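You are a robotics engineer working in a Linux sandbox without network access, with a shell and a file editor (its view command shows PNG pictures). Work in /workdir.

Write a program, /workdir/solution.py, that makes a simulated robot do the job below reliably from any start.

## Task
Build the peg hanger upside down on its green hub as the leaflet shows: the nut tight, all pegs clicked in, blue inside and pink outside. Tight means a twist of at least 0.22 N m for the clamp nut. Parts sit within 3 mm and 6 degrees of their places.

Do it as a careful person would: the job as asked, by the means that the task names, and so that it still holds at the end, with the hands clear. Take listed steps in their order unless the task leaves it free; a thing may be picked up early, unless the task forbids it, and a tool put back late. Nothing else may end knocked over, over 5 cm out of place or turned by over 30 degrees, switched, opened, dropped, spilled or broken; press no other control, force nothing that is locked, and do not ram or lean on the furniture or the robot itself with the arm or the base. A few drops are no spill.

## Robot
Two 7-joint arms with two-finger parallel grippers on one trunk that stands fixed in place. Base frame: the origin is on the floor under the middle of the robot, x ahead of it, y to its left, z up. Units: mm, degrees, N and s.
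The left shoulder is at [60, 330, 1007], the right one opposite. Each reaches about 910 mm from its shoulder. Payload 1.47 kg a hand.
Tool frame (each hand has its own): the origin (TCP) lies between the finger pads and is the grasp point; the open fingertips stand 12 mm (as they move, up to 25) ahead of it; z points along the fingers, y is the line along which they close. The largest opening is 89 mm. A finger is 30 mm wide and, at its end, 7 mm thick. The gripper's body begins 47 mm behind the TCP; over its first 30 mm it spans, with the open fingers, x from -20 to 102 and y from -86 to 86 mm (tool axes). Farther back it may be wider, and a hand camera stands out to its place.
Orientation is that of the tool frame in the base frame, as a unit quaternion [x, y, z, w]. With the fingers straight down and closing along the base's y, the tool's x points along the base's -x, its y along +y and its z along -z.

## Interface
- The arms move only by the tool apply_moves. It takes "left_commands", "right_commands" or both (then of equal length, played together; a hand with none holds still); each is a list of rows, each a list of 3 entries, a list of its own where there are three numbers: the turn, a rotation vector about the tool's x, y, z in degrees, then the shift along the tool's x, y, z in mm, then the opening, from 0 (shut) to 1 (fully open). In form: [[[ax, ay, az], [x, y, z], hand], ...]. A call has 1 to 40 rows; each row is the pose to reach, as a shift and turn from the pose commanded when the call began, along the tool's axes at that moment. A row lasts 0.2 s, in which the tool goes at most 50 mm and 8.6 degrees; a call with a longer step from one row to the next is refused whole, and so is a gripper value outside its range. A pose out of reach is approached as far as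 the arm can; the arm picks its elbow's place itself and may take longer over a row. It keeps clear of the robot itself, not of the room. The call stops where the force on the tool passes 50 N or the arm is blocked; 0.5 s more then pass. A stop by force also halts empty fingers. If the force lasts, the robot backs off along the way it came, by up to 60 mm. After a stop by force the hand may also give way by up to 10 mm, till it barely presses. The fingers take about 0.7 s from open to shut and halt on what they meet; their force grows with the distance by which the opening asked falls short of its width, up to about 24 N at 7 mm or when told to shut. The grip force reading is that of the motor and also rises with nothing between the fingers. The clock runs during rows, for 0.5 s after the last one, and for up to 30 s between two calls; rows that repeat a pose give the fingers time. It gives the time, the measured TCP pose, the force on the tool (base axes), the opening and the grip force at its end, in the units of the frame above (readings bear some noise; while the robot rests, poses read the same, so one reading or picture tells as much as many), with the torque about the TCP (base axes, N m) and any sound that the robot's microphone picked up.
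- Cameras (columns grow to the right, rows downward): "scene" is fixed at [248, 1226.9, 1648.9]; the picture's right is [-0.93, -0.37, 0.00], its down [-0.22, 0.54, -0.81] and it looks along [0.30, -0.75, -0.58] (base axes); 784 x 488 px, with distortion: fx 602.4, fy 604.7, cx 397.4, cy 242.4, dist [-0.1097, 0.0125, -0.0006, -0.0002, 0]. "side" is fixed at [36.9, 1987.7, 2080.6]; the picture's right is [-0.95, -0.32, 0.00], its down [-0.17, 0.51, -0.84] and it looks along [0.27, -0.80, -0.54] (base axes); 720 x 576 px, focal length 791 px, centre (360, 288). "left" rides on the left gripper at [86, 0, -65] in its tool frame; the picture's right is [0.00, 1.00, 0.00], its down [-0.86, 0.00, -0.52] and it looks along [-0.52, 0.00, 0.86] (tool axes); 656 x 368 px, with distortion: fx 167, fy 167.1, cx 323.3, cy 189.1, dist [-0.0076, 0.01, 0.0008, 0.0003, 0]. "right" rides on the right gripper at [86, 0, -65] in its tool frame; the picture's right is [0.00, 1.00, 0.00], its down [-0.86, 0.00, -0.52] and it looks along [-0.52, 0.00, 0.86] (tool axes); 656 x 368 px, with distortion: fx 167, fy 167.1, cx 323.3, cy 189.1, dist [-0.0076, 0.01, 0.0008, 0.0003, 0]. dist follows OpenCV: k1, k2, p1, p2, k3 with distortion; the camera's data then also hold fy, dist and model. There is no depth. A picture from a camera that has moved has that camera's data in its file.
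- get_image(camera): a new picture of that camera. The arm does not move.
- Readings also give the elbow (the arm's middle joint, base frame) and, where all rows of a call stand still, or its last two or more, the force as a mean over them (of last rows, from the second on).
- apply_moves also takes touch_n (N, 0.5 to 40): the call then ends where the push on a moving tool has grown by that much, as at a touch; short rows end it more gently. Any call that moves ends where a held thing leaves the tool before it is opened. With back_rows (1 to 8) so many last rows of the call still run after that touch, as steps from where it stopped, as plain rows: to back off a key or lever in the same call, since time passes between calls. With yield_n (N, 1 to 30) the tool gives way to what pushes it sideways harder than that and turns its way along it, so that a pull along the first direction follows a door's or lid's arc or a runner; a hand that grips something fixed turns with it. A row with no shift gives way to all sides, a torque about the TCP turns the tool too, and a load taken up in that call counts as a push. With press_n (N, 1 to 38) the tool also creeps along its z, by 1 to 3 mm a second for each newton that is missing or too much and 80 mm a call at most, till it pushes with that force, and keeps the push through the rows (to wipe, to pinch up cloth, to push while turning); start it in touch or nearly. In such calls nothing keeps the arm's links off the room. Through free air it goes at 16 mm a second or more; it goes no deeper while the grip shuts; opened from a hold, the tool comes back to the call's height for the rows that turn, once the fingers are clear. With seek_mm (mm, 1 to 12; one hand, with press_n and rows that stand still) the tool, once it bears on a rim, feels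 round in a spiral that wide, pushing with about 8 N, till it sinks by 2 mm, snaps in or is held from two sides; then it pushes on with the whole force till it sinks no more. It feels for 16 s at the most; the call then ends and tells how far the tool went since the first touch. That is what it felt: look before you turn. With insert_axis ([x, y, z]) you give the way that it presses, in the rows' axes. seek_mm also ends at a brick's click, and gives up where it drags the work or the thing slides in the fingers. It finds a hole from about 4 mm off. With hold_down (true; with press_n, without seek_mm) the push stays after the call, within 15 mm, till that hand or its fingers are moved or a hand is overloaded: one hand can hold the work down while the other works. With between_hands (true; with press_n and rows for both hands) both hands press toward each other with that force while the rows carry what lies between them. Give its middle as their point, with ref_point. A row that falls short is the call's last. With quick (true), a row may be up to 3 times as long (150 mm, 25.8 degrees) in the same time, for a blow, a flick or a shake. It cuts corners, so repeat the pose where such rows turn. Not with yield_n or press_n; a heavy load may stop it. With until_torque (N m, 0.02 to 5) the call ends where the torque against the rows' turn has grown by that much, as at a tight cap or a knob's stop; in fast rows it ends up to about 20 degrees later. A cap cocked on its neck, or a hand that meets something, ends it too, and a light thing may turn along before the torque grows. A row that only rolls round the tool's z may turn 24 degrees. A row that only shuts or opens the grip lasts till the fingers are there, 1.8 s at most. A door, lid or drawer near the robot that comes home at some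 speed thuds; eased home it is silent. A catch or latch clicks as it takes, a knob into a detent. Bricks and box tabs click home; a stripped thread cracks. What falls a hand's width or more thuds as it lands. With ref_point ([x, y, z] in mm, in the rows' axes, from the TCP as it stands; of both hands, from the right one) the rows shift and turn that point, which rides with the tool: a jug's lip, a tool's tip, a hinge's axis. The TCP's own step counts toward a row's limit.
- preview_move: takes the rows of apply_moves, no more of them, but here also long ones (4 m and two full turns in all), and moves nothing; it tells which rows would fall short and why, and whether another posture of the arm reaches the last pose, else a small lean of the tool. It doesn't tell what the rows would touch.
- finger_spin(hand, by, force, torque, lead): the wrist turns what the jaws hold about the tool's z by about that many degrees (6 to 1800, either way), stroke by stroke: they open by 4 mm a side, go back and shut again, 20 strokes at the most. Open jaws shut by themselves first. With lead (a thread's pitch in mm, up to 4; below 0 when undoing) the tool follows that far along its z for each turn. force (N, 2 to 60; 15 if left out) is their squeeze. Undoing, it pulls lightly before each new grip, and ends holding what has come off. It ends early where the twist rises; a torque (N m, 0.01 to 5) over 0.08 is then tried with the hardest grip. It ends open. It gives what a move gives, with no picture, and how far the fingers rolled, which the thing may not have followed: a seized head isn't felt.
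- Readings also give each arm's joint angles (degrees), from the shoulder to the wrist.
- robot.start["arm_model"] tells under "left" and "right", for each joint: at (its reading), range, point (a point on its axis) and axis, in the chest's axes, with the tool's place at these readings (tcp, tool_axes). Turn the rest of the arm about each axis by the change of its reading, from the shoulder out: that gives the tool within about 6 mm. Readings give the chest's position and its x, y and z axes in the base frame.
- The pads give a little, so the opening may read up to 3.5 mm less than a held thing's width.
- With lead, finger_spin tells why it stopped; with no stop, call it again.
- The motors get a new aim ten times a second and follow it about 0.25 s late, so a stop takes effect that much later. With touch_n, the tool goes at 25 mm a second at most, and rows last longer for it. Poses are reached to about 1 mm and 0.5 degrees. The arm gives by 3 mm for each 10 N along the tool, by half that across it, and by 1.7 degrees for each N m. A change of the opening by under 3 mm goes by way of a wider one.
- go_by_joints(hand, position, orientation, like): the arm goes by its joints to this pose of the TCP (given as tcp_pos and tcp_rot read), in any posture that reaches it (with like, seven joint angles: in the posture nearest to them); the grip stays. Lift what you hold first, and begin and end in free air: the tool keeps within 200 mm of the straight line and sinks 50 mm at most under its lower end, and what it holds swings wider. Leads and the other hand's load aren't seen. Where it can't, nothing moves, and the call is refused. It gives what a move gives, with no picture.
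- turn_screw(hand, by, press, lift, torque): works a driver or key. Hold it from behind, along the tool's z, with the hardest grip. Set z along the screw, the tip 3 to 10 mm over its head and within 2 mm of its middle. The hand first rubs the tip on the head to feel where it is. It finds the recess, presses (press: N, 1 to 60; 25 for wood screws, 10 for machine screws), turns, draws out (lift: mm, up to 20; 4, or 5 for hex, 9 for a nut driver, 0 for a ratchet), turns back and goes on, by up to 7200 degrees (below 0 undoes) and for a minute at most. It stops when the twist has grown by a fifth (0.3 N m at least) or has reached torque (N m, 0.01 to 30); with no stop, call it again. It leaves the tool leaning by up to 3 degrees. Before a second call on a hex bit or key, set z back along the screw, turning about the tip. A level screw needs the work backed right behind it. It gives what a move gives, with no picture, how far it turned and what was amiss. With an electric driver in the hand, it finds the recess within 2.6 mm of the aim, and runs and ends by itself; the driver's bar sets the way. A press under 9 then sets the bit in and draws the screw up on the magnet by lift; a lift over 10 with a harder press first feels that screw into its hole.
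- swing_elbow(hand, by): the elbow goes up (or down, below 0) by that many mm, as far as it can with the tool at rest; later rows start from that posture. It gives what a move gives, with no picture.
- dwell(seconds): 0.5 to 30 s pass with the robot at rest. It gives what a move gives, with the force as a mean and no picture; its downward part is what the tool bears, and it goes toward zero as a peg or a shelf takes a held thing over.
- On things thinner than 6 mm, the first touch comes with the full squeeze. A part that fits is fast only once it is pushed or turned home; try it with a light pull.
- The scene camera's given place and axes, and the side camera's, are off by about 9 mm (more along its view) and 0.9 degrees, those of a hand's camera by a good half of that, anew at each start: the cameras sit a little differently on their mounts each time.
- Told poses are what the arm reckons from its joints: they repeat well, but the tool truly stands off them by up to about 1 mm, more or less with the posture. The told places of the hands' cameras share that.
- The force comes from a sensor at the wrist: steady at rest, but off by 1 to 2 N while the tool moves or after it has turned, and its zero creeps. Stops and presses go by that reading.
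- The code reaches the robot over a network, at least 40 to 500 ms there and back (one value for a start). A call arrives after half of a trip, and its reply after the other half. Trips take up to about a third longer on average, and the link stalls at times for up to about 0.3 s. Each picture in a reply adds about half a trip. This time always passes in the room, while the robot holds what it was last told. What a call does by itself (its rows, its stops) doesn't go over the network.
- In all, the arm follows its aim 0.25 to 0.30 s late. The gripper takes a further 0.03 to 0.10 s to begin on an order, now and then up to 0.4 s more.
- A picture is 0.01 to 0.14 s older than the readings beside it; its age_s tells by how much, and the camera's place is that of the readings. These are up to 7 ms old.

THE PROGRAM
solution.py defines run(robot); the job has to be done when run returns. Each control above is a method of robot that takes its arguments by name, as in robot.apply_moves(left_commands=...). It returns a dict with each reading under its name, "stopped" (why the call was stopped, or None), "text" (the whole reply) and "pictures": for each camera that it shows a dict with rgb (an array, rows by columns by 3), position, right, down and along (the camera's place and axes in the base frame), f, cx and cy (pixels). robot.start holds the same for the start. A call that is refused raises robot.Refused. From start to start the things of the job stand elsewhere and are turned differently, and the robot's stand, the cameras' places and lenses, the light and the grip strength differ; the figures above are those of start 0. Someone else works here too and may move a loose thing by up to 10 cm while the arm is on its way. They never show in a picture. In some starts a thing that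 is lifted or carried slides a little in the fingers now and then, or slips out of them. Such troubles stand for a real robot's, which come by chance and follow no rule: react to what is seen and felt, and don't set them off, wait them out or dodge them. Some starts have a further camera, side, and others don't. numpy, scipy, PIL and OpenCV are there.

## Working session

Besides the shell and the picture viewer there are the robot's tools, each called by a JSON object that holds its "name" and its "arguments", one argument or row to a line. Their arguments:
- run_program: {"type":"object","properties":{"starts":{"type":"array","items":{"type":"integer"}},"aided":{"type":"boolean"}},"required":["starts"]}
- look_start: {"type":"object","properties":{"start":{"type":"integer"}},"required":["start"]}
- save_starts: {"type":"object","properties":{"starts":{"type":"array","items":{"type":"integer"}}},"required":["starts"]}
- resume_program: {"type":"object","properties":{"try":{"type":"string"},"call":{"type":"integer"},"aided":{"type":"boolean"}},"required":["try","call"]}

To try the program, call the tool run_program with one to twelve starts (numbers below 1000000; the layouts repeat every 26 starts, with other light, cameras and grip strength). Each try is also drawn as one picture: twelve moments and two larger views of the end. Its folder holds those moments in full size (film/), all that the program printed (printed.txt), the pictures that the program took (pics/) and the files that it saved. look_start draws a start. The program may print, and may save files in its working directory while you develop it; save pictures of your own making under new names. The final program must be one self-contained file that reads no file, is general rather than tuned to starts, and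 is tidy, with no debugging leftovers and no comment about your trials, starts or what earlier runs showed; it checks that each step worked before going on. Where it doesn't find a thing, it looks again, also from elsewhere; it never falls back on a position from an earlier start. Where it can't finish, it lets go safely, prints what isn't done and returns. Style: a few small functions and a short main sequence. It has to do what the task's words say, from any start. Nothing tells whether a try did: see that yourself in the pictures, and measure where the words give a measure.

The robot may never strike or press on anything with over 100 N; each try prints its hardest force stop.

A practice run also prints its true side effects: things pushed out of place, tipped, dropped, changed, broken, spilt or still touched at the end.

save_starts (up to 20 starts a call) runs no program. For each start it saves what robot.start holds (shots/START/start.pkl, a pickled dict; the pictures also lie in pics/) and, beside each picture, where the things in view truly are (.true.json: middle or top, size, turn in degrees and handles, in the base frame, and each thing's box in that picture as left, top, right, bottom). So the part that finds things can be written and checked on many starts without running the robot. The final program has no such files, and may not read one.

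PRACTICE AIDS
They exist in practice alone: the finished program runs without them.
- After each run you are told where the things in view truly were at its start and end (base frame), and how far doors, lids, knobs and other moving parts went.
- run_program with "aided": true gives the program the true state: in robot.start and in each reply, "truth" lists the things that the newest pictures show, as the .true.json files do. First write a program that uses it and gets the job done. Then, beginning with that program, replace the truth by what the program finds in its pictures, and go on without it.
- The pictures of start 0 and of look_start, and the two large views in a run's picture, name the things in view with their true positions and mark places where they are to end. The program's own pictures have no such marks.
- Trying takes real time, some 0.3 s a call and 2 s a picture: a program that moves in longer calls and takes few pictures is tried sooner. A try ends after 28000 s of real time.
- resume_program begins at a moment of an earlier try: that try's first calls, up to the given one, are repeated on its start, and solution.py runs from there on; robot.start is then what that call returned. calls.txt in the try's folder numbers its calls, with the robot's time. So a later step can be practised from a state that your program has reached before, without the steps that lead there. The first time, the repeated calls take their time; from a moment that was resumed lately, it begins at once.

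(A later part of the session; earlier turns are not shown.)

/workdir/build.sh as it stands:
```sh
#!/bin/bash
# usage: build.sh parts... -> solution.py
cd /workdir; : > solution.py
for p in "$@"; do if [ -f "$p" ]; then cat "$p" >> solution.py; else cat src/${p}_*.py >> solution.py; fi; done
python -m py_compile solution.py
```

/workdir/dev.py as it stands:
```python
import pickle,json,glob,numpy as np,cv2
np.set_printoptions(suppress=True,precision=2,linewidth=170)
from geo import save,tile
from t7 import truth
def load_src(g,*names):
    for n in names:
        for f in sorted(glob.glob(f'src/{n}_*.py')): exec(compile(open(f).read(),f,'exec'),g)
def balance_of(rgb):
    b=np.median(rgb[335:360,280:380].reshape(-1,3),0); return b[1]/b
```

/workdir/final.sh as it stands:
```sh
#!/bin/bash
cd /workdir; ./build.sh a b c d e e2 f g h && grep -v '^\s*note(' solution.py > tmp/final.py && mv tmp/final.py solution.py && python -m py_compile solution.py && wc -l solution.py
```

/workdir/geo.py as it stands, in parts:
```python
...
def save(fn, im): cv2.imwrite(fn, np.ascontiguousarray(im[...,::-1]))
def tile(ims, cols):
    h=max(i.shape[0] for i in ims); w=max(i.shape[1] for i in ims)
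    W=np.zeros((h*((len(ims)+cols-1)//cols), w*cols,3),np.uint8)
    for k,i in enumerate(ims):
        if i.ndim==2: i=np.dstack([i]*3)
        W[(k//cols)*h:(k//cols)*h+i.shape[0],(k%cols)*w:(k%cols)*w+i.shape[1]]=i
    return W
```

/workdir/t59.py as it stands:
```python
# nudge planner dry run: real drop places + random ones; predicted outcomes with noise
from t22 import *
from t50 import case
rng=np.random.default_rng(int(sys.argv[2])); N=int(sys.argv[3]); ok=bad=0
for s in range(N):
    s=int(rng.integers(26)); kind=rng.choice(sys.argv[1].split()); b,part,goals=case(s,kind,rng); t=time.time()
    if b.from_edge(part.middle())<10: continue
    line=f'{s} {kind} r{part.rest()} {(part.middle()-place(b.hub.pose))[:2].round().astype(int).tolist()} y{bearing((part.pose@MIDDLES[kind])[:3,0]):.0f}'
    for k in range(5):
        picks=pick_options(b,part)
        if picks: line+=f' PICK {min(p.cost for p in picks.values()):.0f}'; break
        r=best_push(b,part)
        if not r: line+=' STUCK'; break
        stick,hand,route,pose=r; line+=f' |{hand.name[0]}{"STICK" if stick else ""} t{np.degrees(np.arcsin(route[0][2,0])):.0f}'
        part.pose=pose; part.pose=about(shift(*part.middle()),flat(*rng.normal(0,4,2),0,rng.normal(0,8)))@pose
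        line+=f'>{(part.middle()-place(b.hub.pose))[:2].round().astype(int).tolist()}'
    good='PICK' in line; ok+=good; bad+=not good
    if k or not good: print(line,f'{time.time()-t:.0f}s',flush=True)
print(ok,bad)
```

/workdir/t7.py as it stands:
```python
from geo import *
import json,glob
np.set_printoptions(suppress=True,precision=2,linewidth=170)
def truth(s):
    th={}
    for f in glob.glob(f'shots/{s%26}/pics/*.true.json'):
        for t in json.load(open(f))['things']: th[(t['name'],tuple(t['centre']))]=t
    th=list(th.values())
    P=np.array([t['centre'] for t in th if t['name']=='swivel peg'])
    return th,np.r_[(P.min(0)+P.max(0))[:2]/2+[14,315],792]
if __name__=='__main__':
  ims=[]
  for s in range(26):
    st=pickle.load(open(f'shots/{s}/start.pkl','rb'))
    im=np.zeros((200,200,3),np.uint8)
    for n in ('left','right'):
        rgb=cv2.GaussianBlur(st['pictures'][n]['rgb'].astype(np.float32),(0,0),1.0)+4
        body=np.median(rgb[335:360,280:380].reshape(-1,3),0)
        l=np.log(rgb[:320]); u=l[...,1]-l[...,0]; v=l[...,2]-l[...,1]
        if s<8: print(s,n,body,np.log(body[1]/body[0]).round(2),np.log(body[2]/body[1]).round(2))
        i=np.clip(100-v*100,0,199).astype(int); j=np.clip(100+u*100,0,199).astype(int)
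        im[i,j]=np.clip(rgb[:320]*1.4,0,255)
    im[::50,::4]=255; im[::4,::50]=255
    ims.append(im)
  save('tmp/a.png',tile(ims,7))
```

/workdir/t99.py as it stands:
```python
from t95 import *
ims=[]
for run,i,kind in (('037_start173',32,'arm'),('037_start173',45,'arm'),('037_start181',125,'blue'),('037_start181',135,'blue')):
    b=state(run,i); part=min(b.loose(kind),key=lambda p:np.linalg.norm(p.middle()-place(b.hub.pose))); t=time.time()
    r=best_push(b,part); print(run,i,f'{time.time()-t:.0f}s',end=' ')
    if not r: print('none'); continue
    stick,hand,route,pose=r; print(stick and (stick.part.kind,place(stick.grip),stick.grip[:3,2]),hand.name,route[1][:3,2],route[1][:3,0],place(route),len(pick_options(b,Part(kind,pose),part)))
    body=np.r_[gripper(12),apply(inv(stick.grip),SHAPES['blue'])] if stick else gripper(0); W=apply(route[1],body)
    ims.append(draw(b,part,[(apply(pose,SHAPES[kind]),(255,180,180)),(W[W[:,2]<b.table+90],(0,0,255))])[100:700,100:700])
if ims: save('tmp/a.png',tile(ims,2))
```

```bash
cd /workdir; export OMP_NUM_THREADS=1; pkill -f t59.py; sed -i "s/('037_start173',32,'arm'),('037_start173',45,'arm'),('037_start181',125,'blue'),('037_start181',135,'blue')/('037_start173',32,'arm'),('037_start181',125,'blue')/" t99.py; timeout 200 python -u t99.py | cut -c1-150; tail -n +9 tmp/mc7.txt; ./final.sh; cp solution.py old/sol_040.py; mkdir -p old/v3g; cp src/*.py old/v3g; tail -32 solution.py
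```

```text
037_start173 32 26s ('blue', array([ 0.,  0., 72.]), array([ 0.28,  0.  , -0.96])) left [-0.11 -0.23 -0.97] [-0.41 -0.87  0.26] [[669.75 103.48 819.13
 [666.43  96.46 790.15]
 [712.27 100.21 790.15]] 57
037_start181 125 15s ('pink', array([ 0.,  0., 72.]), array([ 0.,  0., -1.])) right [ 0.22  0.76 -0.61] [-0.27  0.65  0.71] [[ 641.08 -136.    806.33]
 [ 654.5   -90.5   769.58]
 [ 648.74 -136.14  769.58]] 45
1 pink r2 [102, -67] y-65 |rSTICK t0>[111, -68] STUCK 49s
16 pink r1 [44, 100] y24 STUCK 15s
6 pink r2 [-46, -50] y102 |rSTICK t-45>[-46, -71] PICK 9 28s
10 blue r2 [49, -15] y-119 STUCK 48s
9 blue r2 [39, -103] y-13 |lSTICK t45>[21, -156] PICK 1 15s
23 pink r3 [-10, -116] y133 |l t55>[-62, -168] PICK 0 2s
1627 solution.py
        pictures = [bench.view(bench.nearest(bench.hub), place(bench.hub.pose), *view) for view in CHECK_VIEWS[0]]
        skewed = [(arm, pin) for arm, pin in pairs if sits(bench, arm, pictures) and arm.off(bench.hub.pose @ pin.offset) > 2.5]
        if not skewed:
            return
        for arm, pin in skewed:
            straighten(bench, arm, pin)


def build(bench):
    bench.survey(bench.find_hub())
    pins = [Goal(bench.hub, spoke @ shift(PIN_RADIUS), [(0, 0)]) for spoke in SPOKES]
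    mount(bench, "arm", pins)
    arms = [part for part in bench.parts if part.mounted]
    mount(bench, "nut", [Goal(bench.hub, shift(z=ARM_TOP), [(abs(yaw) / 90, yaw) for yaw in range(-180, 180, 15)])])
    turns = [(3 * abs(yaw), yaw + side) for yaw in both_ways(0, 20, 45, 70) for side in (0, 180)]
    for colour, along in SOCKETS.items():
        align(bench, arms, pins)
        mount(bench, colour, [Goal(arm, shift(along, 0, BOSS_TOP - STEM), turns) for arm in arms])


def run(robot):
    bench = Bench(robot)
    try:
        build(bench)
        print("The peg hanger is built.")
    except Trouble as trouble:
        missing = {name: count - sum(part.mounted and part.kind == name for part in bench.parts) for name, count in COUNTS.items()}
        print(f"Stopped: {trouble}. Not fitted:", ", ".join(f"{count} x {NAMES[name]}" for name, count in missing.items() if count))
        empty_hands(bench)
    for hand in bench.hands:
        with contextlib.suppress(Trouble):
            bench.park(hand)
```

{"name": "run_program", "arguments": {
  "starts": [182,183,184,185,186,187,188,189,190,191,192,193]
}}

```text
start 182: the program ran to its end; ended at 1111 s after 593 calls; force stops 0; side effects: none; picture: runs/040_start182/film.png
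truly, at the start (base frame, mm): hanger arm middle [537.0, 419.0, 727.0], turned 45.0 degrees; hanger arm middle [597.0, 323.0, 727.0], turned 175.0 degrees; hanger arm middle [500.0, 210.0, 727.0], turned 75.0 degrees; hanger arm middle [718.0, 401.0, 727.0], turned 175.0 degrees; hanger arm middle [779.0, 285.0, 727.0], turned 51.0 degrees; swivel peg middle [532.0, -185.0, 767.0], turned 0.0 degrees; swivel peg middle [580.0, -185.0, 767.0], turned 0.0 degrees; swivel peg middle [628.0, -245.0, 767.0], turned 0.0 degrees; swivel peg middle [676.0, -185.0, 767.0], turned 0.0 degrees; swivel peg middle [532.0, -245.0, 767.0], turned 0.0 degrees; swivel peg middle [724.0, -245.0, 767.0], turned 0.0 degrees; swivel peg middle [628.0, -185.0, 767.0], turned 0.0 degrees; swivel peg middle [724.0, -185.0, 767.0], turned 0.0 degrees; swivel peg middle [676.0, -245.0, 767.0], turned 0.0 degrees; swivel peg middle [580.0, -245.0, 767.0], turned 0.0 degrees; clamp nut middle [588.0, -83.0, 731.0], turned 47.0 degrees
truly, at the end (base frame, mm): hanger arm middle [568.0, 157.0, 801.0], turned 144.0 degrees; hanger arm middle [736.0, 99.0, 801.0], turned 0.0 degrees; hanger arm middle [671.0, 12.0, 801.0], turned -72.0 degrees; hanger arm middle [674.0, 189.0, 801.0], turned 71.0 degrees; hanger arm middle [566.0, 47.0, 801.0], turned -145.0 degrees; swivel peg middle [676.0, 195.0, 840.0], turned 72.0 degrees; swivel peg middle [694.0, 250.0, 840.0], turned 72.0 degrees; swivel peg middle [561.0, 43.0, 840.0], turned 35.0 degrees; swivel peg middle [690.0, -50.0, 840.0], turned -71.0 degrees; swivel peg middle [743.0, 99.0, 840.0], turned 0.0 degrees; swivel peg middle [516.0, 195.0, 840.0], turned 143.0 degrees; swivel peg middle [673.0, 6.0, 840.0], turned -71.0 degrees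; swivel peg middle [514.0, 10.0, 840.0], turned 36.0 degrees; swivel peg middle [563.0, 160.0, 840.0], turned 144.0 degrees; swivel peg middle [801.0, 99.0, 840.0], turned 1.0 degrees; clamp nut middle [643.0, 101.0, 817.0], turned 30.0 degrees
The peg hanger is built.

start 183: the program ran to its end; ended at 1133 s after 576 calls; force stops 0; side effects: none; picture: runs/040_start183/film.png
truly, at the start (base frame, mm): hanger arm middle [475.0, 412.0, 727.0], turned 70.0 degrees; hanger arm middle [577.0, 201.0, 727.0], turned -100.0 degrees; hanger arm middle [622.0, 416.0, 727.0], turned 157.0 degrees; hanger arm middle [780.0, 361.0, 727.0], turned 108.0 degrees; hanger arm middle [753.0, 191.0, 727.0], turned -99.0 degrees; swivel peg middle [532.0, -235.0, 767.0], turned 0.0 degrees; swivel peg middle [580.0, -235.0, 767.0], turned 0.0 degrees; swivel peg middle [628.0, -295.0, 767.0], turned 0.0 degrees; swivel peg middle [676.0, -235.0, 767.0], turned 0.0 degrees; swivel peg middle [532.0, -295.0, 767.0], turned 0.0 degrees; swivel peg middle [724.0, -295.0, 767.0], turned 0.0 degrees; swivel peg middle [628.0, -235.0, 767.0], turned 0.0 degrees; swivel peg middle [724.0, -235.0, 767.0], turned 0.0 degrees; swivel peg middle [676.0, -295.0, 767.0], turned 0.0 degrees; swivel peg middle [580.0, -295.0, 767.0], turned 0.0 degrees; clamp nut middle [572.0, -91.0, 731.0], turned 21.0 degrees
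truly, at the end (base frame, mm): hanger arm middle [672.0, -39.0, 801.0], turned -72.0 degrees; hanger arm middle [672.0, 139.0, 801.0], turned 72.0 degrees; hanger arm middle [568.0, -5.0, 801.0], turned -144.0 degrees; hanger arm middle [567.0, 105.0, 801.0], turned 144.0 degrees; hanger arm middle [737.0, 50.0, 801.0], turned 1.0 degrees; swivel peg middle [743.0, 50.0, 840.0], turned 1.0 degrees; swivel peg middle [801.0, 51.0, 840.0], turned 0.0 degrees; swivel peg middle [562.0, -8.0, 840.0], turned 35.0 degrees; swivel peg middle [692.0, -101.0, 840.0], turned -72.0 degrees; swivel peg middle [674.0, -45.0, 840.0], turned -71.0 degrees; swivel peg middle [515.0, 142.0, 840.0], turned 145.0 degrees; swivel peg middle [674.0, 145.0, 840.0], turned 72.0 degrees; swivel peg middle [516.0, -43.0, 840.0], turned 37.0 degrees; swivel peg middle [562.0, 109.0, 840.0], turned 144.0 degrees; swivel peg middle [692.0, 200.0, 840.0], turned -108.0 degrees; clamp nut middle [643.0, 50.0, 817.0], turned 18.0 degrees
The peg hanger is built.

start 184: the program ran to its end; ended at 1332 s after 638 calls; force stops 0; side effects: none; picture: runs/040_start184/film.png
truly, at the start (base frame, mm): hanger arm middle [378.0, 383.0, 727.0], turned 81.0 degrees; hanger arm middle [451.0, 348.0, 727.0], turned 94.0 degrees; hanger arm middle [501.0, 318.0, 727.0], turned -95.0 degrees; hanger arm middle [586.0, 280.0, 727.0], turned 97.0 degrees; hanger arm middle [479.0, 131.0, 727.0], turned 1.0 degrees; swivel peg middle [432.0, -285.0, 767.0], turned 0.0 degrees; swivel peg middle [480.0, -285.0, 767.0], turned 0.0 degrees; swivel peg middle [528.0, -345.0, 767.0], turned 0.0 degrees; swivel peg middle [576.0, -285.0, 767.0], turned 0.0 degrees; swivel peg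 middle [432.0, -345.0, 767.0], turned 0.0 degrees; swivel peg middle [624.0, -345.0, 767.0], turned 0.0 degrees; swivel peg middle [528.0, -285.0, 767.0], turned 0.0 degrees; swivel peg middle [624.0, -285.0, 767.0], turned 0.0 degrees; swivel peg middle [576.0, -345.0, 767.0], turned 0.0 degrees; swivel peg middle [480.0, -345.0, 767.0], turned 0.0 degrees; clamp nut middle [464.0, -173.0, 731.0], turned 25.0 degrees
truly, at the end (base frame, mm): hanger arm middle [467.0, 56.0, 801.0], turned 145.0 degrees; hanger arm middle [468.0, -54.0, 801.0], turned -144.0 degrees; hanger arm middle [572.0, 90.0, 801.0], turned 73.0 degrees; hanger arm middle [637.0, 1.0, 801.0], turned 0.0 degrees; hanger arm middle [573.0, -87.0, 801.0], turned -71.0 degrees; swivel peg middle [462.0, 60.0, 840.0], turned 145.0 degrees; swivel peg middle [701.0, 1.0, 840.0], turned 179.0 degrees; swivel peg middle [643.0, 1.0, 840.0], turned 0.0 degrees; swivel peg middle [415.0, 93.0, 840.0], turned 144.0 degrees; swivel peg middle [574.0, 96.0, 840.0], turned 72.0 degrees; swivel peg middle [416.0, -92.0, 840.0], turned 35.0 degrees; swivel peg middle [575.0, -94.0, 840.0], turned -72.0 degrees; swivel peg middle [594.0, -148.0, 840.0], turned -72.0 degrees; swivel peg middle [463.0, -58.0, 840.0], turned 35.0 degrees; swivel peg middle [591.0, 152.0, 840.0], turned -109.0 degrees; clamp nut middle [543.0, 1.0, 817.0], turned 9.0 degrees
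The peg hanger is built.

start 185: the program ran to its end; ended at 1134 s after 602 calls; force stops 0; side effects: none; picture: runs/040_start185/film.png
truly, at the start (base frame, mm): hanger arm middle [339.0, 467.0, 727.0], turned 19.0 degrees; hanger arm middle [399.0, 168.0, 727.0], turned 178.0 degrees; hanger arm middle [380.0, 262.0, 727.0], turned -6.0 degrees; hanger arm middle [562.0, 181.0, 727.0], turned 37.0 degrees; hanger arm middle [491.0, 327.0, 727.0], turned -97.0 degrees; swivel peg middle [332.0, -235.0, 767.0], turned 0.0 degrees; swivel peg middle [380.0, -235.0, 767.0], turned 0.0 degrees; swivel peg middle [428.0, -295.0, 767.0], turned 0.0 degrees; swivel peg middle [476.0, -235.0, 767.0], turned 0.0 degrees; swivel peg middle [332.0, -295.0, 767.0], turned 0.0 degrees; swivel peg middle [524.0, -295.0, 767.0], turned 0.0 degrees; swivel peg middle [428.0, -235.0, 767.0], turned 0.0 degrees; swivel peg middle [524.0, -235.0, 767.0], turned 0.0 degrees; swivel peg middle [476.0, -295.0, 767.0], turned 0.0 degrees; swivel peg middle [380.0, -295.0, 767.0], turned 0.0 degrees; clamp nut middle [693.0, 9.0, 731.0], turned -32.0 degrees
truly, at the end (base frame, mm): hanger arm middle [472.0, -38.0, 801.0], turned -72.0 degrees; hanger arm middle [368.0, -4.0, 801.0], turned -144.0 degrees; hanger arm middle [368.0, 105.0, 801.0], turned 144.0 degrees; hanger arm middle [472.0, 140.0, 801.0], turned 73.0 degrees; hanger arm middle [537.0, 51.0, 801.0], turned 0.0 degrees; swivel peg middle [474.0, 146.0, 840.0], turned 73.0 degrees; swivel peg middle [316.0, -42.0, 840.0], turned -145.0 degrees; swivel peg middle [543.0, 51.0, 840.0], turned 2.0 degrees; swivel peg middle [315.0, 143.0, 840.0], turned -36.0 degrees; swivel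 peg middle [474.0, -45.0, 840.0], turned -72.0 degrees; swivel peg middle [491.0, 202.0, 840.0], turned 72.0 degrees; swivel peg middle [363.0, -8.0, 840.0], turned -143.0 degrees; swivel peg middle [601.0, 51.0, 840.0], turned 0.0 degrees; swivel peg middle [362.0, 109.0, 840.0], turned 144.0 degrees; swivel peg middle [493.0, -100.0, 840.0], turned -72.0 degrees; clamp nut middle [443.0, 51.0, 817.0], turned -65.0 degrees
The peg hanger is built.

start 186: the program ran to its end; ended at 1588 s after 797 calls; force stops 0; side effects: none; picture: runs/040_start186/film.png
truly, at the start (base frame, mm): hanger arm middle [574.0, 166.0, 727.0], turned -161.0 degrees; hanger arm middle [802.0, 331.0, 727.0], turned -113.0 degrees; hanger arm middle [784.0, 102.0, 727.0], turned 129.0 degrees; hanger arm middle [461.0, 100.0, 727.0], turned -99.0 degrees; hanger arm middle [683.0, 301.0, 727.0], turned -97.0 degrees; swivel peg middle [532.0, -285.0, 767.0], turned 0.0 degrees; swivel peg middle [580.0, -285.0, 767.0], turned 0.0 degrees; swivel peg middle [628.0, -345.0, 767.0], turned 0.0 degrees; swivel peg middle [676.0, -285.0, 767.0], turned 0.0 degrees; swivel peg middle [532.0, -345.0, 767.0], turned 0.0 degrees; swivel peg middle [724.0, -345.0, 767.0], turned 0.0 degrees; swivel peg middle [628.0, -285.0, 767.0], turned 0.0 degrees; swivel peg middle [724.0, -285.0, 767.0], turned 0.0 degrees; swivel peg middle [676.0, -345.0, 767.0], turned 0.0 degrees; swivel peg middle [580.0, -345.0, 767.0], turned 0.0 degrees; clamp nut middle [519.0, -198.0, 731.0], turned -16.0 degrees
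truly, at the end (base frame, mm): hanger arm middle [671.0, -88.0, 801.0], turned -72.0 degrees; hanger arm middle [672.0, 89.0, 801.0], turned 72.0 degrees; hanger arm middle [567.0, -54.0, 801.0], turned -144.0 degrees; hanger arm middle [736.0, 1.0, 801.0], turned 1.0 degrees; hanger arm middle [568.0, 56.0, 801.0], turned 143.0 degrees; swivel peg middle [674.0, 95.0, 840.0], turned -107.0 degrees; swivel peg middle [692.0, 150.0, 840.0], turned 72.0 degrees; swivel peg middle [673.0, -95.0, 840.0], turned -72.0 degrees; swivel peg middle [691.0, -150.0, 840.0], turned -72.0 degrees; swivel peg middle [561.0, -57.0, 840.0], turned 35.0 degrees; swivel peg middle [517.0, 95.0, 840.0], turned 144.0 degrees; swivel peg middle [743.0, 1.0, 840.0], turned -179.0 degrees; swivel peg middle [514.0, -91.0, 840.0], turned 36.0 degrees; swivel peg middle [563.0, 60.0, 840.0], turned 144.0 degrees; swivel peg middle [801.0, 2.0, 840.0], turned 1.0 degrees; clamp nut middle [643.0, 1.0, 817.0], turned -30.0 degrees
Looking again: a part slipped out of the fingers.
Looking again: the fingers didn't get hold of the blue peg.
Looking again: the fingers didn't get hold of the blue peg.
Looking again: the fingers didn't get hold of the pink peg.
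The peg hanger is built.

start 187: the program ran to its end; ended at 1219 s after 616 calls; force stops 0; side effects: none; picture: runs/040_start187/film.png
truly, at the start (base frame, mm): hanger arm middle [386.0, 477.0, 727.0], turned 70.0 degrees; hanger arm middle [447.0, 447.0, 727.0], turned 90.0 degrees; hanger arm middle [434.0, 262.0, 727.0], turned -78.0 degrees; hanger arm middle [675.0, 219.0, 727.0], turned -95.0 degrees; hanger arm middle [533.0, 413.0, 727.0], turned 112.0 degrees; swivel peg middle [432.0, -185.0, 767.0], turned 0.0 degrees; swivel peg middle [480.0, -185.0, 767.0], turned 0.0 degrees; swivel peg middle [528.0, -245.0, 767.0], turned 0.0 degrees; swivel peg middle [576.0, -185.0, 767.0], turned 0.0 degrees; swivel peg middle [432.0, -245.0, 767.0], turned 0.0 degrees; swivel peg middle [624.0, -245.0, 767.0], turned 0.0 degrees; swivel peg middle [528.0, -185.0, 767.0], turned 0.0 degrees; swivel peg middle [624.0, -185.0, 767.0], turned 0.0 degrees; swivel peg middle [576.0, -245.0, 767.0], turned 0.0 degrees; swivel peg middle [480.0, -245.0, 767.0], turned 0.0 degrees; clamp nut middle [473.0, -94.0, 731.0], turned 87.0 degrees
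truly, at the end (base frame, mm): hanger arm middle [467.0, 154.0, 801.0], turned 144.0 degrees; hanger arm middle [571.0, 189.0, 801.0], turned 73.0 degrees; hanger arm middle [572.0, 11.0, 801.0], turned -71.0 degrees; hanger arm middle [468.0, 44.0, 801.0], turned -143.0 degrees; hanger arm middle [636.0, 100.0, 801.0], turned 0.0 degrees; swivel peg middle [574.0, 5.0, 840.0], turned -72.0 degrees; swivel peg middle [590.0, 251.0, 840.0], turned 72.0 degrees; swivel peg middle [461.0, 158.0, 840.0], turned 144.0 degrees; swivel peg middle [593.0, -50.0, 840.0], turned -72.0 degrees; swivel peg middle [573.0, 195.0, 840.0], turned 73.0 degrees; swivel peg middle [414.0, 192.0, 840.0], turned 144.0 degrees; swivel peg middle [642.0, 100.0, 840.0], turned 0.0 degrees; swivel peg middle [416.0, 5.0, 840.0], turned 37.0 degrees; swivel peg middle [463.0, 40.0, 840.0], turned 36.0 degrees; swivel peg middle [700.0, 101.0, 840.0], turned 0.0 degrees; clamp nut middle [543.0, 100.0, 817.0], turned 77.0 degrees
The peg hanger is built.

start 188: the program ran to its end; ended at 1152 s after 566 calls; force stops 0; side effects: none; picture: runs/040_start188/film.png
truly, at the start (base frame, mm): hanger arm middle [500.0, 424.0, 727.0], turned -81.0 degrees; hanger arm middle [308.0, 273.0, 727.0], turned -84.0 degrees; hanger arm middle [455.0, 182.0, 727.0], turned -96.0 degrees; hanger arm middle [639.0, 44.0, 727.0], turned 27.0 degrees; hanger arm middle [634.0, 177.0, 727.0], turned 40.0 degrees; swivel peg middle [382.0, -285.0, 767.0], turned 0.0 degrees; swivel peg middle [430.0, -285.0, 767.0], turned 0.0 degrees; swivel peg middle [478.0, -345.0, 767.0], turned 0.0 degrees; swivel peg middle [526.0, -285.0, 767.0], turned 0.0 degrees; swivel peg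 middle [382.0, -345.0, 767.0], turned 0.0 degrees; swivel peg middle [574.0, -345.0, 767.0], turned 0.0 degrees; swivel peg middle [478.0, -285.0, 767.0], turned 0.0 degrees; swivel peg middle [574.0, -285.0, 767.0], turned 0.0 degrees; swivel peg middle [526.0, -345.0, 767.0], turned 0.0 degrees; swivel peg middle [430.0, -345.0, 767.0], turned 0.0 degrees; clamp nut middle [420.0, -158.0, 731.0], turned -88.0 degrees
truly, at the end (base frame, mm): hanger arm middle [587.0, 1.0, 801.0], turned 0.0 degrees; hanger arm middle [523.0, -88.0, 801.0], turned -71.0 degrees; hanger arm middle [522.0, 89.0, 801.0], turned 72.0 degrees; hanger arm middle [418.0, -55.0, 801.0], turned -144.0 degrees; hanger arm middle [418.0, 56.0, 801.0], turned 144.0 degrees; swivel peg middle [413.0, -58.0, 840.0], turned -144.0 degrees; swivel peg middle [366.0, -93.0, 840.0], turned 36.0 degrees; swivel peg middle [593.0, 1.0, 840.0], turned 0.0 degrees; swivel peg middle [365.0, 94.0, 840.0], turned 144.0 degrees; swivel peg middle [525.0, -94.0, 840.0], turned -71.0 degrees; swivel peg middle [651.0, 1.0, 840.0], turned 1.0 degrees; swivel peg middle [524.0, 96.0, 840.0], turned 73.0 degrees; swivel peg middle [542.0, 151.0, 840.0], turned 72.0 degrees; swivel peg middle [412.0, 60.0, 840.0], turned 144.0 degrees; swivel peg middle [543.0, -149.0, 840.0], turned -72.0 degrees; clamp nut middle [493.0, 1.0, 817.0], turned -104.0 degrees
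The peg hanger is built.

start 189: the program ran to its end; ended at 1210 s after 622 calls; force stops 0; side effects: none; picture: runs/040_start189/film.png
truly, at the start (base frame, mm): hanger arm middle [608.0, 346.0, 727.0], turned -7.0 degrees; hanger arm middle [869.0, 300.0, 727.0], turned 87.0 degrees; hanger arm middle [611.0, 167.0, 727.0], turned -60.0 degrees; hanger arm middle [732.0, 339.0, 727.0], turned 91.0 degrees; hanger arm middle [806.0, 216.0, 727.0], turned 77.0 degrees; swivel peg middle [582.0, -285.0, 767.0], turned 0.0 degrees; swivel peg middle [630.0, -285.0, 767.0], turned 0.0 degrees; swivel peg middle [678.0, -345.0, 767.0], turned 0.0 degrees; swivel peg middle [726.0, -285.0, 767.0], turned 0.0 degrees; swivel peg middle [582.0, -345.0, 767.0], turned 0.0 degrees; swivel peg middle [774.0, -345.0, 767.0], turned 0.0 degrees; swivel peg middle [678.0, -285.0, 767.0], turned 0.0 degrees; swivel peg middle [774.0, -285.0, 767.0], turned 0.0 degrees; swivel peg middle [726.0, -345.0, 767.0], turned 0.0 degrees; swivel peg middle [630.0, -345.0, 767.0], turned 0.0 degrees; clamp nut middle [573.0, 21.0, 731.0], turned 97.0 degrees
truly, at the end (base frame, mm): hanger arm middle [723.0, -89.0, 801.0], turned -71.0 degrees; hanger arm middle [618.0, -56.0, 801.0], turned -143.0 degrees; hanger arm middle [618.0, 54.0, 801.0], turned 144.0 degrees; hanger arm middle [787.0, 1.0, 801.0], turned 1.0 degrees; hanger arm middle [721.0, 89.0, 801.0], turned 72.0 degrees; swivel peg middle [723.0, 95.0, 840.0], turned 72.0 degrees; swivel peg middle [741.0, 151.0, 840.0], turned 71.0 degrees; swivel peg middle [613.0, 58.0, 840.0], turned 143.0 degrees; swivel peg middle [565.0, 92.0, 840.0], turned 144.0 degrees; swivel peg middle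 [793.0, 1.0, 840.0], turned 1.0 degrees; swivel peg middle [566.0, -95.0, 840.0], turned 36.0 degrees; swivel peg middle [725.0, -96.0, 840.0], turned -71.0 degrees; swivel peg middle [744.0, -151.0, 840.0], turned -72.0 degrees; swivel peg middle [613.0, -60.0, 840.0], turned 36.0 degrees; swivel peg middle [851.0, 2.0, 840.0], turned 2.0 degrees; clamp nut middle [693.0, 0.0, 817.0], turned 67.0 degrees
The peg hanger is built.

start 190: the program ran to its end; ended at 1243 s after 645 calls; force stops 0; side effects: none; picture: runs/040_start190/film.png
truly, at the start (base frame, mm): hanger arm middle [449.0, 212.0, 727.0], turned -154.0 degrees; hanger arm middle [405.0, 415.0, 727.0], turned -61.0 degrees; hanger arm middle [501.0, 368.0, 727.0], turned 94.0 degrees; hanger arm middle [607.0, 423.0, 727.0], turned 166.0 degrees; hanger arm middle [636.0, 268.0, 727.0], turned 91.0 degrees; swivel peg middle [432.0, -235.0, 767.0], turned 0.0 degrees; swivel peg middle [480.0, -235.0, 767.0], turned 0.0 degrees; swivel peg middle [528.0, -295.0, 767.0], turned 0.0 degrees; swivel peg middle [576.0, -235.0, 767.0], turned 0.0 degrees; swivel peg middle [432.0, -295.0, 767.0], turned 0.0 degrees; swivel peg middle [624.0, -295.0, 767.0], turned 0.0 degrees; swivel peg middle [528.0, -235.0, 767.0], turned 0.0 degrees; swivel peg middle [624.0, -235.0, 767.0], turned 0.0 degrees; swivel peg middle [576.0, -295.0, 767.0], turned 0.0 degrees; swivel peg middle [480.0, -295.0, 767.0], turned 0.0 degrees; clamp nut middle [430.0, -125.0, 731.0], turned -44.0 degrees
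truly, at the end (base frame, mm): hanger arm middle [467.0, 105.0, 801.0], turned 144.0 degrees; hanger arm middle [572.0, -38.0, 801.0], turned -72.0 degrees; hanger arm middle [468.0, -5.0, 801.0], turned -143.0 degrees; hanger arm middle [571.0, 139.0, 801.0], turned 73.0 degrees; hanger arm middle [637.0, 50.0, 801.0], turned 0.0 degrees; swivel peg middle [574.0, -44.0, 840.0], turned -72.0 degrees; swivel peg middle [701.0, 50.0, 840.0], turned -1.0 degrees; swivel peg middle [643.0, 50.0, 840.0], turned 0.0 degrees; swivel peg middle [592.0, -100.0, 840.0], turned -71.0 degrees; swivel peg middle [462.0, 109.0, 840.0], turned 144.0 degrees; swivel peg middle [415.0, 143.0, 840.0], turned 145.0 degrees; swivel peg middle [463.0, -9.0, 840.0], turned 37.0 degrees; swivel peg middle [416.0, -44.0, 840.0], turned 36.0 degrees; swivel peg middle [573.0, 146.0, 840.0], turned 72.0 degrees; swivel peg middle [590.0, 201.0, 840.0], turned 73.0 degrees; clamp nut middle [543.0, 50.0, 817.0], turned -49.0 degrees
The peg hanger is built.

start 191: the program ran to its end; ended at 1227 s after 616 calls; force stops 0; side effects: none; picture: runs/040_start191/film.png
truly, at the start (base frame, mm): hanger arm middle [481.0, 486.0, 727.0], turned 85.0 degrees; hanger arm middle [582.0, 330.0, 727.0], turned -177.0 degrees; hanger arm middle [561.0, 465.0, 727.0], turned 72.0 degrees; hanger arm middle [662.0, 517.0, 727.0], turned 98.0 degrees; hanger arm middle [767.0, 410.0, 727.0], turned -81.0 degrees; swivel peg middle [532.0, -135.0, 767.0], turned 0.0 degrees; swivel peg middle [580.0, -135.0, 767.0], turned 0.0 degrees; swivel peg middle [628.0, -195.0, 767.0], turned 0.0 degrees; swivel peg middle [676.0, -135.0, 767.0], turned 0.0 degrees; swivel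 peg middle [532.0, -195.0, 767.0], turned 0.0 degrees; swivel peg middle [724.0, -195.0, 767.0], turned 0.0 degrees; swivel peg middle [628.0, -135.0, 767.0], turned 0.0 degrees; swivel peg middle [724.0, -135.0, 767.0], turned 0.0 degrees; swivel peg middle [676.0, -195.0, 767.0], turned 0.0 degrees; swivel peg middle [580.0, -195.0, 767.0], turned 0.0 degrees; clamp nut middle [610.0, 33.0, 731.0], turned 153.0 degrees
truly, at the end (base frame, mm): hanger arm middle [568.0, 206.0, 801.0], turned 144.0 degrees; hanger arm middle [670.0, 61.0, 801.0], turned -73.0 degrees; hanger arm middle [672.0, 239.0, 801.0], turned 72.0 degrees; hanger arm middle [736.0, 150.0, 801.0], turned 0.0 degrees; hanger arm middle [567.0, 95.0, 801.0], turned -144.0 degrees; swivel peg middle [672.0, 55.0, 840.0], turned -73.0 degrees; swivel peg middle [692.0, 300.0, 840.0], turned 72.0 degrees; swivel peg middle [674.0, 245.0, 840.0], turned 72.0 degrees; swivel peg middle [516.0, 244.0, 840.0], turned 145.0 degrees; swivel peg middle [563.0, 209.0, 840.0], turned 144.0 degrees; swivel peg middle [515.0, 57.0, 840.0], turned 36.0 degrees; swivel peg middle [743.0, 150.0, 840.0], turned 0.0 degrees; swivel peg middle [690.0, 0.0, 840.0], turned 107.0 degrees; swivel peg middle [562.0, 92.0, 840.0], turned 36.0 degrees; swivel peg middle [801.0, 150.0, 840.0], turned -1.0 degrees; clamp nut middle [643.0, 150.0, 817.0], turned 89.0 degrees
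The peg hanger is built.

start 192: the program ran to its end; ended at 1196 s after 643 calls; force stops 0; side effects: none; picture: runs/040_start192/film.png
truly, at the start (base frame, mm): hanger arm middle [753.0, 96.0, 727.0], turned 83.0 degrees; hanger arm middle [548.0, 266.0, 727.0], turned 85.0 degrees; hanger arm middle [706.0, 228.0, 727.0], turned -14.0 degrees; hanger arm middle [459.0, 113.0, 727.0], turned 165.0 degrees; hanger arm middle [596.0, 108.0, 727.0], turned -90.0 degrees; swivel peg middle [482.0, -335.0, 767.0], turned 0.0 degrees; swivel peg middle [530.0, -335.0, 767.0], turned 0.0 degrees; swivel peg middle [578.0, -395.0, 767.0], turned 0.0 degrees; swivel peg middle [626.0, -335.0, 767.0], turned 0.0 degrees; swivel peg middle [482.0, -395.0, 767.0], turned 0.0 degrees; swivel peg middle [674.0, -395.0, 767.0], turned 0.0 degrees; swivel peg middle [578.0, -335.0, 767.0], turned 0.0 degrees; swivel peg middle [674.0, -335.0, 767.0], turned 0.0 degrees; swivel peg middle [626.0, -395.0, 767.0], turned 0.0 degrees; swivel peg middle [530.0, -395.0, 767.0], turned 0.0 degrees; clamp nut middle [419.0, -62.0, 731.0], turned -32.0 degrees
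truly, at the end (base frame, mm): hanger arm middle [622.0, 38.0, 801.0], turned 71.0 degrees; hanger arm middle [517.0, 5.0, 801.0], turned 144.0 degrees; hanger arm middle [517.0, -105.0, 801.0], turned -144.0 degrees; hanger arm middle [621.0, -139.0, 801.0], turned -72.0 degrees; hanger arm middle [686.0, -50.0, 801.0], turned 0.0 degrees; swivel peg middle [623.0, -145.0, 840.0], turned -72.0 degrees; swivel peg middle [750.0, -50.0, 840.0], turned 180.0 degrees; swivel peg middle [512.0, 9.0, 840.0], turned 144.0 degrees; swivel peg middle [641.0, -200.0, 840.0], turned -72.0 degrees; swivel peg middle [692.0, -50.0, 840.0], turned 0.0 degrees; swivel peg middle [465.0, -143.0, 840.0], turned -144.0 degrees; swivel peg middle [512.0, -109.0, 840.0], turned 36.0 degrees; swivel peg middle [465.0, 42.0, 840.0], turned 144.0 degrees; swivel peg middle [624.0, 44.0, 840.0], turned 70.0 degrees; swivel peg middle [643.0, 99.0, 840.0], turned -109.0 degrees; clamp nut middle [593.0, -50.0, 817.0], turned -48.0 degrees
Looking again: the fingers didn't get hold of the pink peg.
The peg hanger is built.

start 193: the program ran to its end; ended at 1492 s after 623 calls; force stops 0; side effects: none; picture: runs/040_start193/film.png
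truly, at the start (base frame, mm): hanger arm middle [497.0, 388.0, 727.0], turned 91.0 degrees; hanger arm middle [713.0, 118.0, 727.0], turned -166.0 degrees; hanger arm middle [590.0, 267.0, 727.0], turned -13.0 degrees; hanger arm middle [832.0, 352.0, 727.0], turned 91.0 degrees; hanger arm middle [802.0, 235.0, 727.0], turned 174.0 degrees; swivel peg middle [582.0, -285.0, 767.0], turned 0.0 degrees; swivel peg middle [630.0, -285.0, 767.0], turned 0.0 degrees; swivel peg middle [678.0, -345.0, 767.0], turned 0.0 degrees; swivel peg middle [726.0, -285.0, 767.0], turned 0.0 degrees; swivel peg middle [582.0, -345.0, 767.0], turned 0.0 degrees; swivel peg middle [774.0, -345.0, 767.0], turned 0.0 degrees; swivel peg middle [678.0, -285.0, 767.0], turned 0.0 degrees; swivel peg middle [774.0, -285.0, 767.0], turned 0.0 degrees; swivel peg middle [726.0, -345.0, 767.0], turned 0.0 degrees; swivel peg middle [630.0, -345.0, 767.0], turned 0.0 degrees; clamp nut middle [659.0, -468.0, 731.0], turned -142.0 degrees
truly, at the end (base frame, mm): hanger arm middle [618.0, 55.0, 801.0], turned 144.0 degrees; hanger arm middle [617.0, -55.0, 801.0], turned -143.0 degrees; hanger arm middle [787.0, 0.0, 801.0], turned 0.0 degrees; hanger arm middle [723.0, -89.0, 801.0], turned -72.0 degrees; hanger arm middle [722.0, 90.0, 801.0], turned 73.0 degrees; swivel peg middle [724.0, 96.0, 840.0], turned 73.0 degrees; swivel peg middle [741.0, 151.0, 840.0], turned 71.0 degrees; swivel peg middle [613.0, 59.0, 840.0], turned 144.0 degrees; swivel peg middle [566.0, -94.0, 840.0], turned -143.0 degrees; swivel peg middle [793.0, 0.0, 840.0], turned -1.0 degrees; swivel peg middle [566.0, 93.0, 840.0], turned 144.0 degrees; swivel peg middle [612.0, -59.0, 840.0], turned 37.0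 degrees; swivel peg middle [743.0, -150.0, 840.0], turned -71.0 degrees; swivel peg middle [725.0, -95.0, 840.0], turned -72.0 degrees; swivel peg middle [851.0, 0.0, 840.0], turned 1.0 degrees; clamp nut middle [693.0, 0.0, 817.0], turned -160.0 degrees
The peg hanger is built.
```

```bash
cd /workdir; ls runs/040_start186 runs/040_start186/film; python - <<'E'
from PIL import Image
import glob
print(Image.open('runs/040_start186/film.png').size,[ (f,Image.open(f).size) for f in sorted(glob.glob('runs/040_start186/film/*'))[-3:]])
E
ls runs/040_start186/pics | tail -8; cat t81.py
```

```text
runs/040_start186:
calls.txt
film
film.png
pics
printed.txt
solution.py

runs/040_start186/film:
00_0s.png
01_38s.png
02_86s.png
03_135s.png
04_237s.png
05_329s.png
06_511s.png
07_787s.png
08_975s.png
09_1142s.png
10_1404s.png
11_1588s.png
(1280, 1000) [('runs/040_start186/film/09_1142s.png', (640, 400)), ('runs/040_start186/film/10_1404s.png', (640, 400)), ('runs/040_start186/film/11_1588s.png', (640, 400))]
842_right.json
842_right.png
846_right.json
846_right.png
851_right.json
851_right.png
856_right.json
856_right.png
from rep import *
import sys,glob
ims=[]
for d in sorted(glob.glob(f'runs/{sys.argv[1]}_*')):
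    P=pickle.load(open(d+'/pics.pkl','rb')); im=np.asarray(P[-2]['pic']['rgb'],np.uint8)[20:300,170:490].copy(); cv2.putText(im,d.split('_')[1],(3,14),0,.5,(255,255,0),1); ims.append(im)
save('tmp/a.png',tile(ims,4))
```

View /workdir/runs/040_start186/film.png

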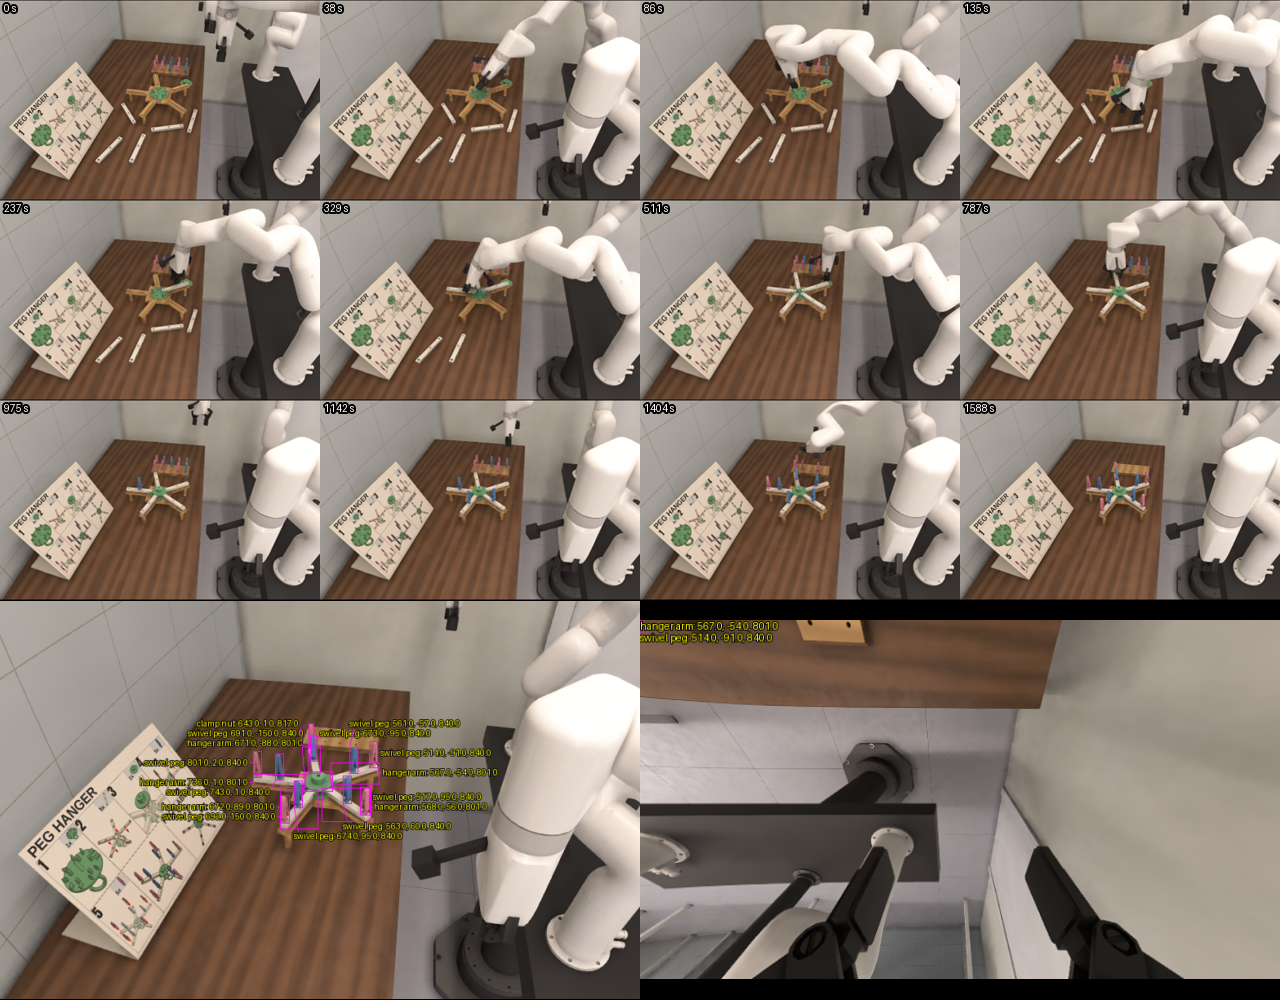

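```bash
cd /workdir; python - <<'E'
from dev import *
ims=[]
for d in sorted(glob.glob('runs/040_*')):
    f=sorted(glob.glob(d+'/pics/*.png'),key=lambda f:int(f.split('/')[-1].split('_')[0]))[-2]
    im=cv2.resize(cv2.imread(f)[30:310,180:480,::-1],None,fx=1.25,fy=1.25,interpolation=cv2.INTER_CUBIC).copy(); cv2.putText(im,d.split('_')[1],(3,14),0,.5,(255,255,0),1); ims.append(im)
save('tmp/a.png',tile(ims,4))
E
cat runs/040_start186/printed.txt; cmp solution.py runs/040_start186/solution.py && echo same
```

```text
Looking again: a part slipped out of the fingers.
Looking again: the fingers didn't get hold of the blue peg.
Looking again: the fingers didn't get hold of the blue peg.
Looking again: the fingers didn't get hold of the pink peg.
The peg hanger is built.
same
```

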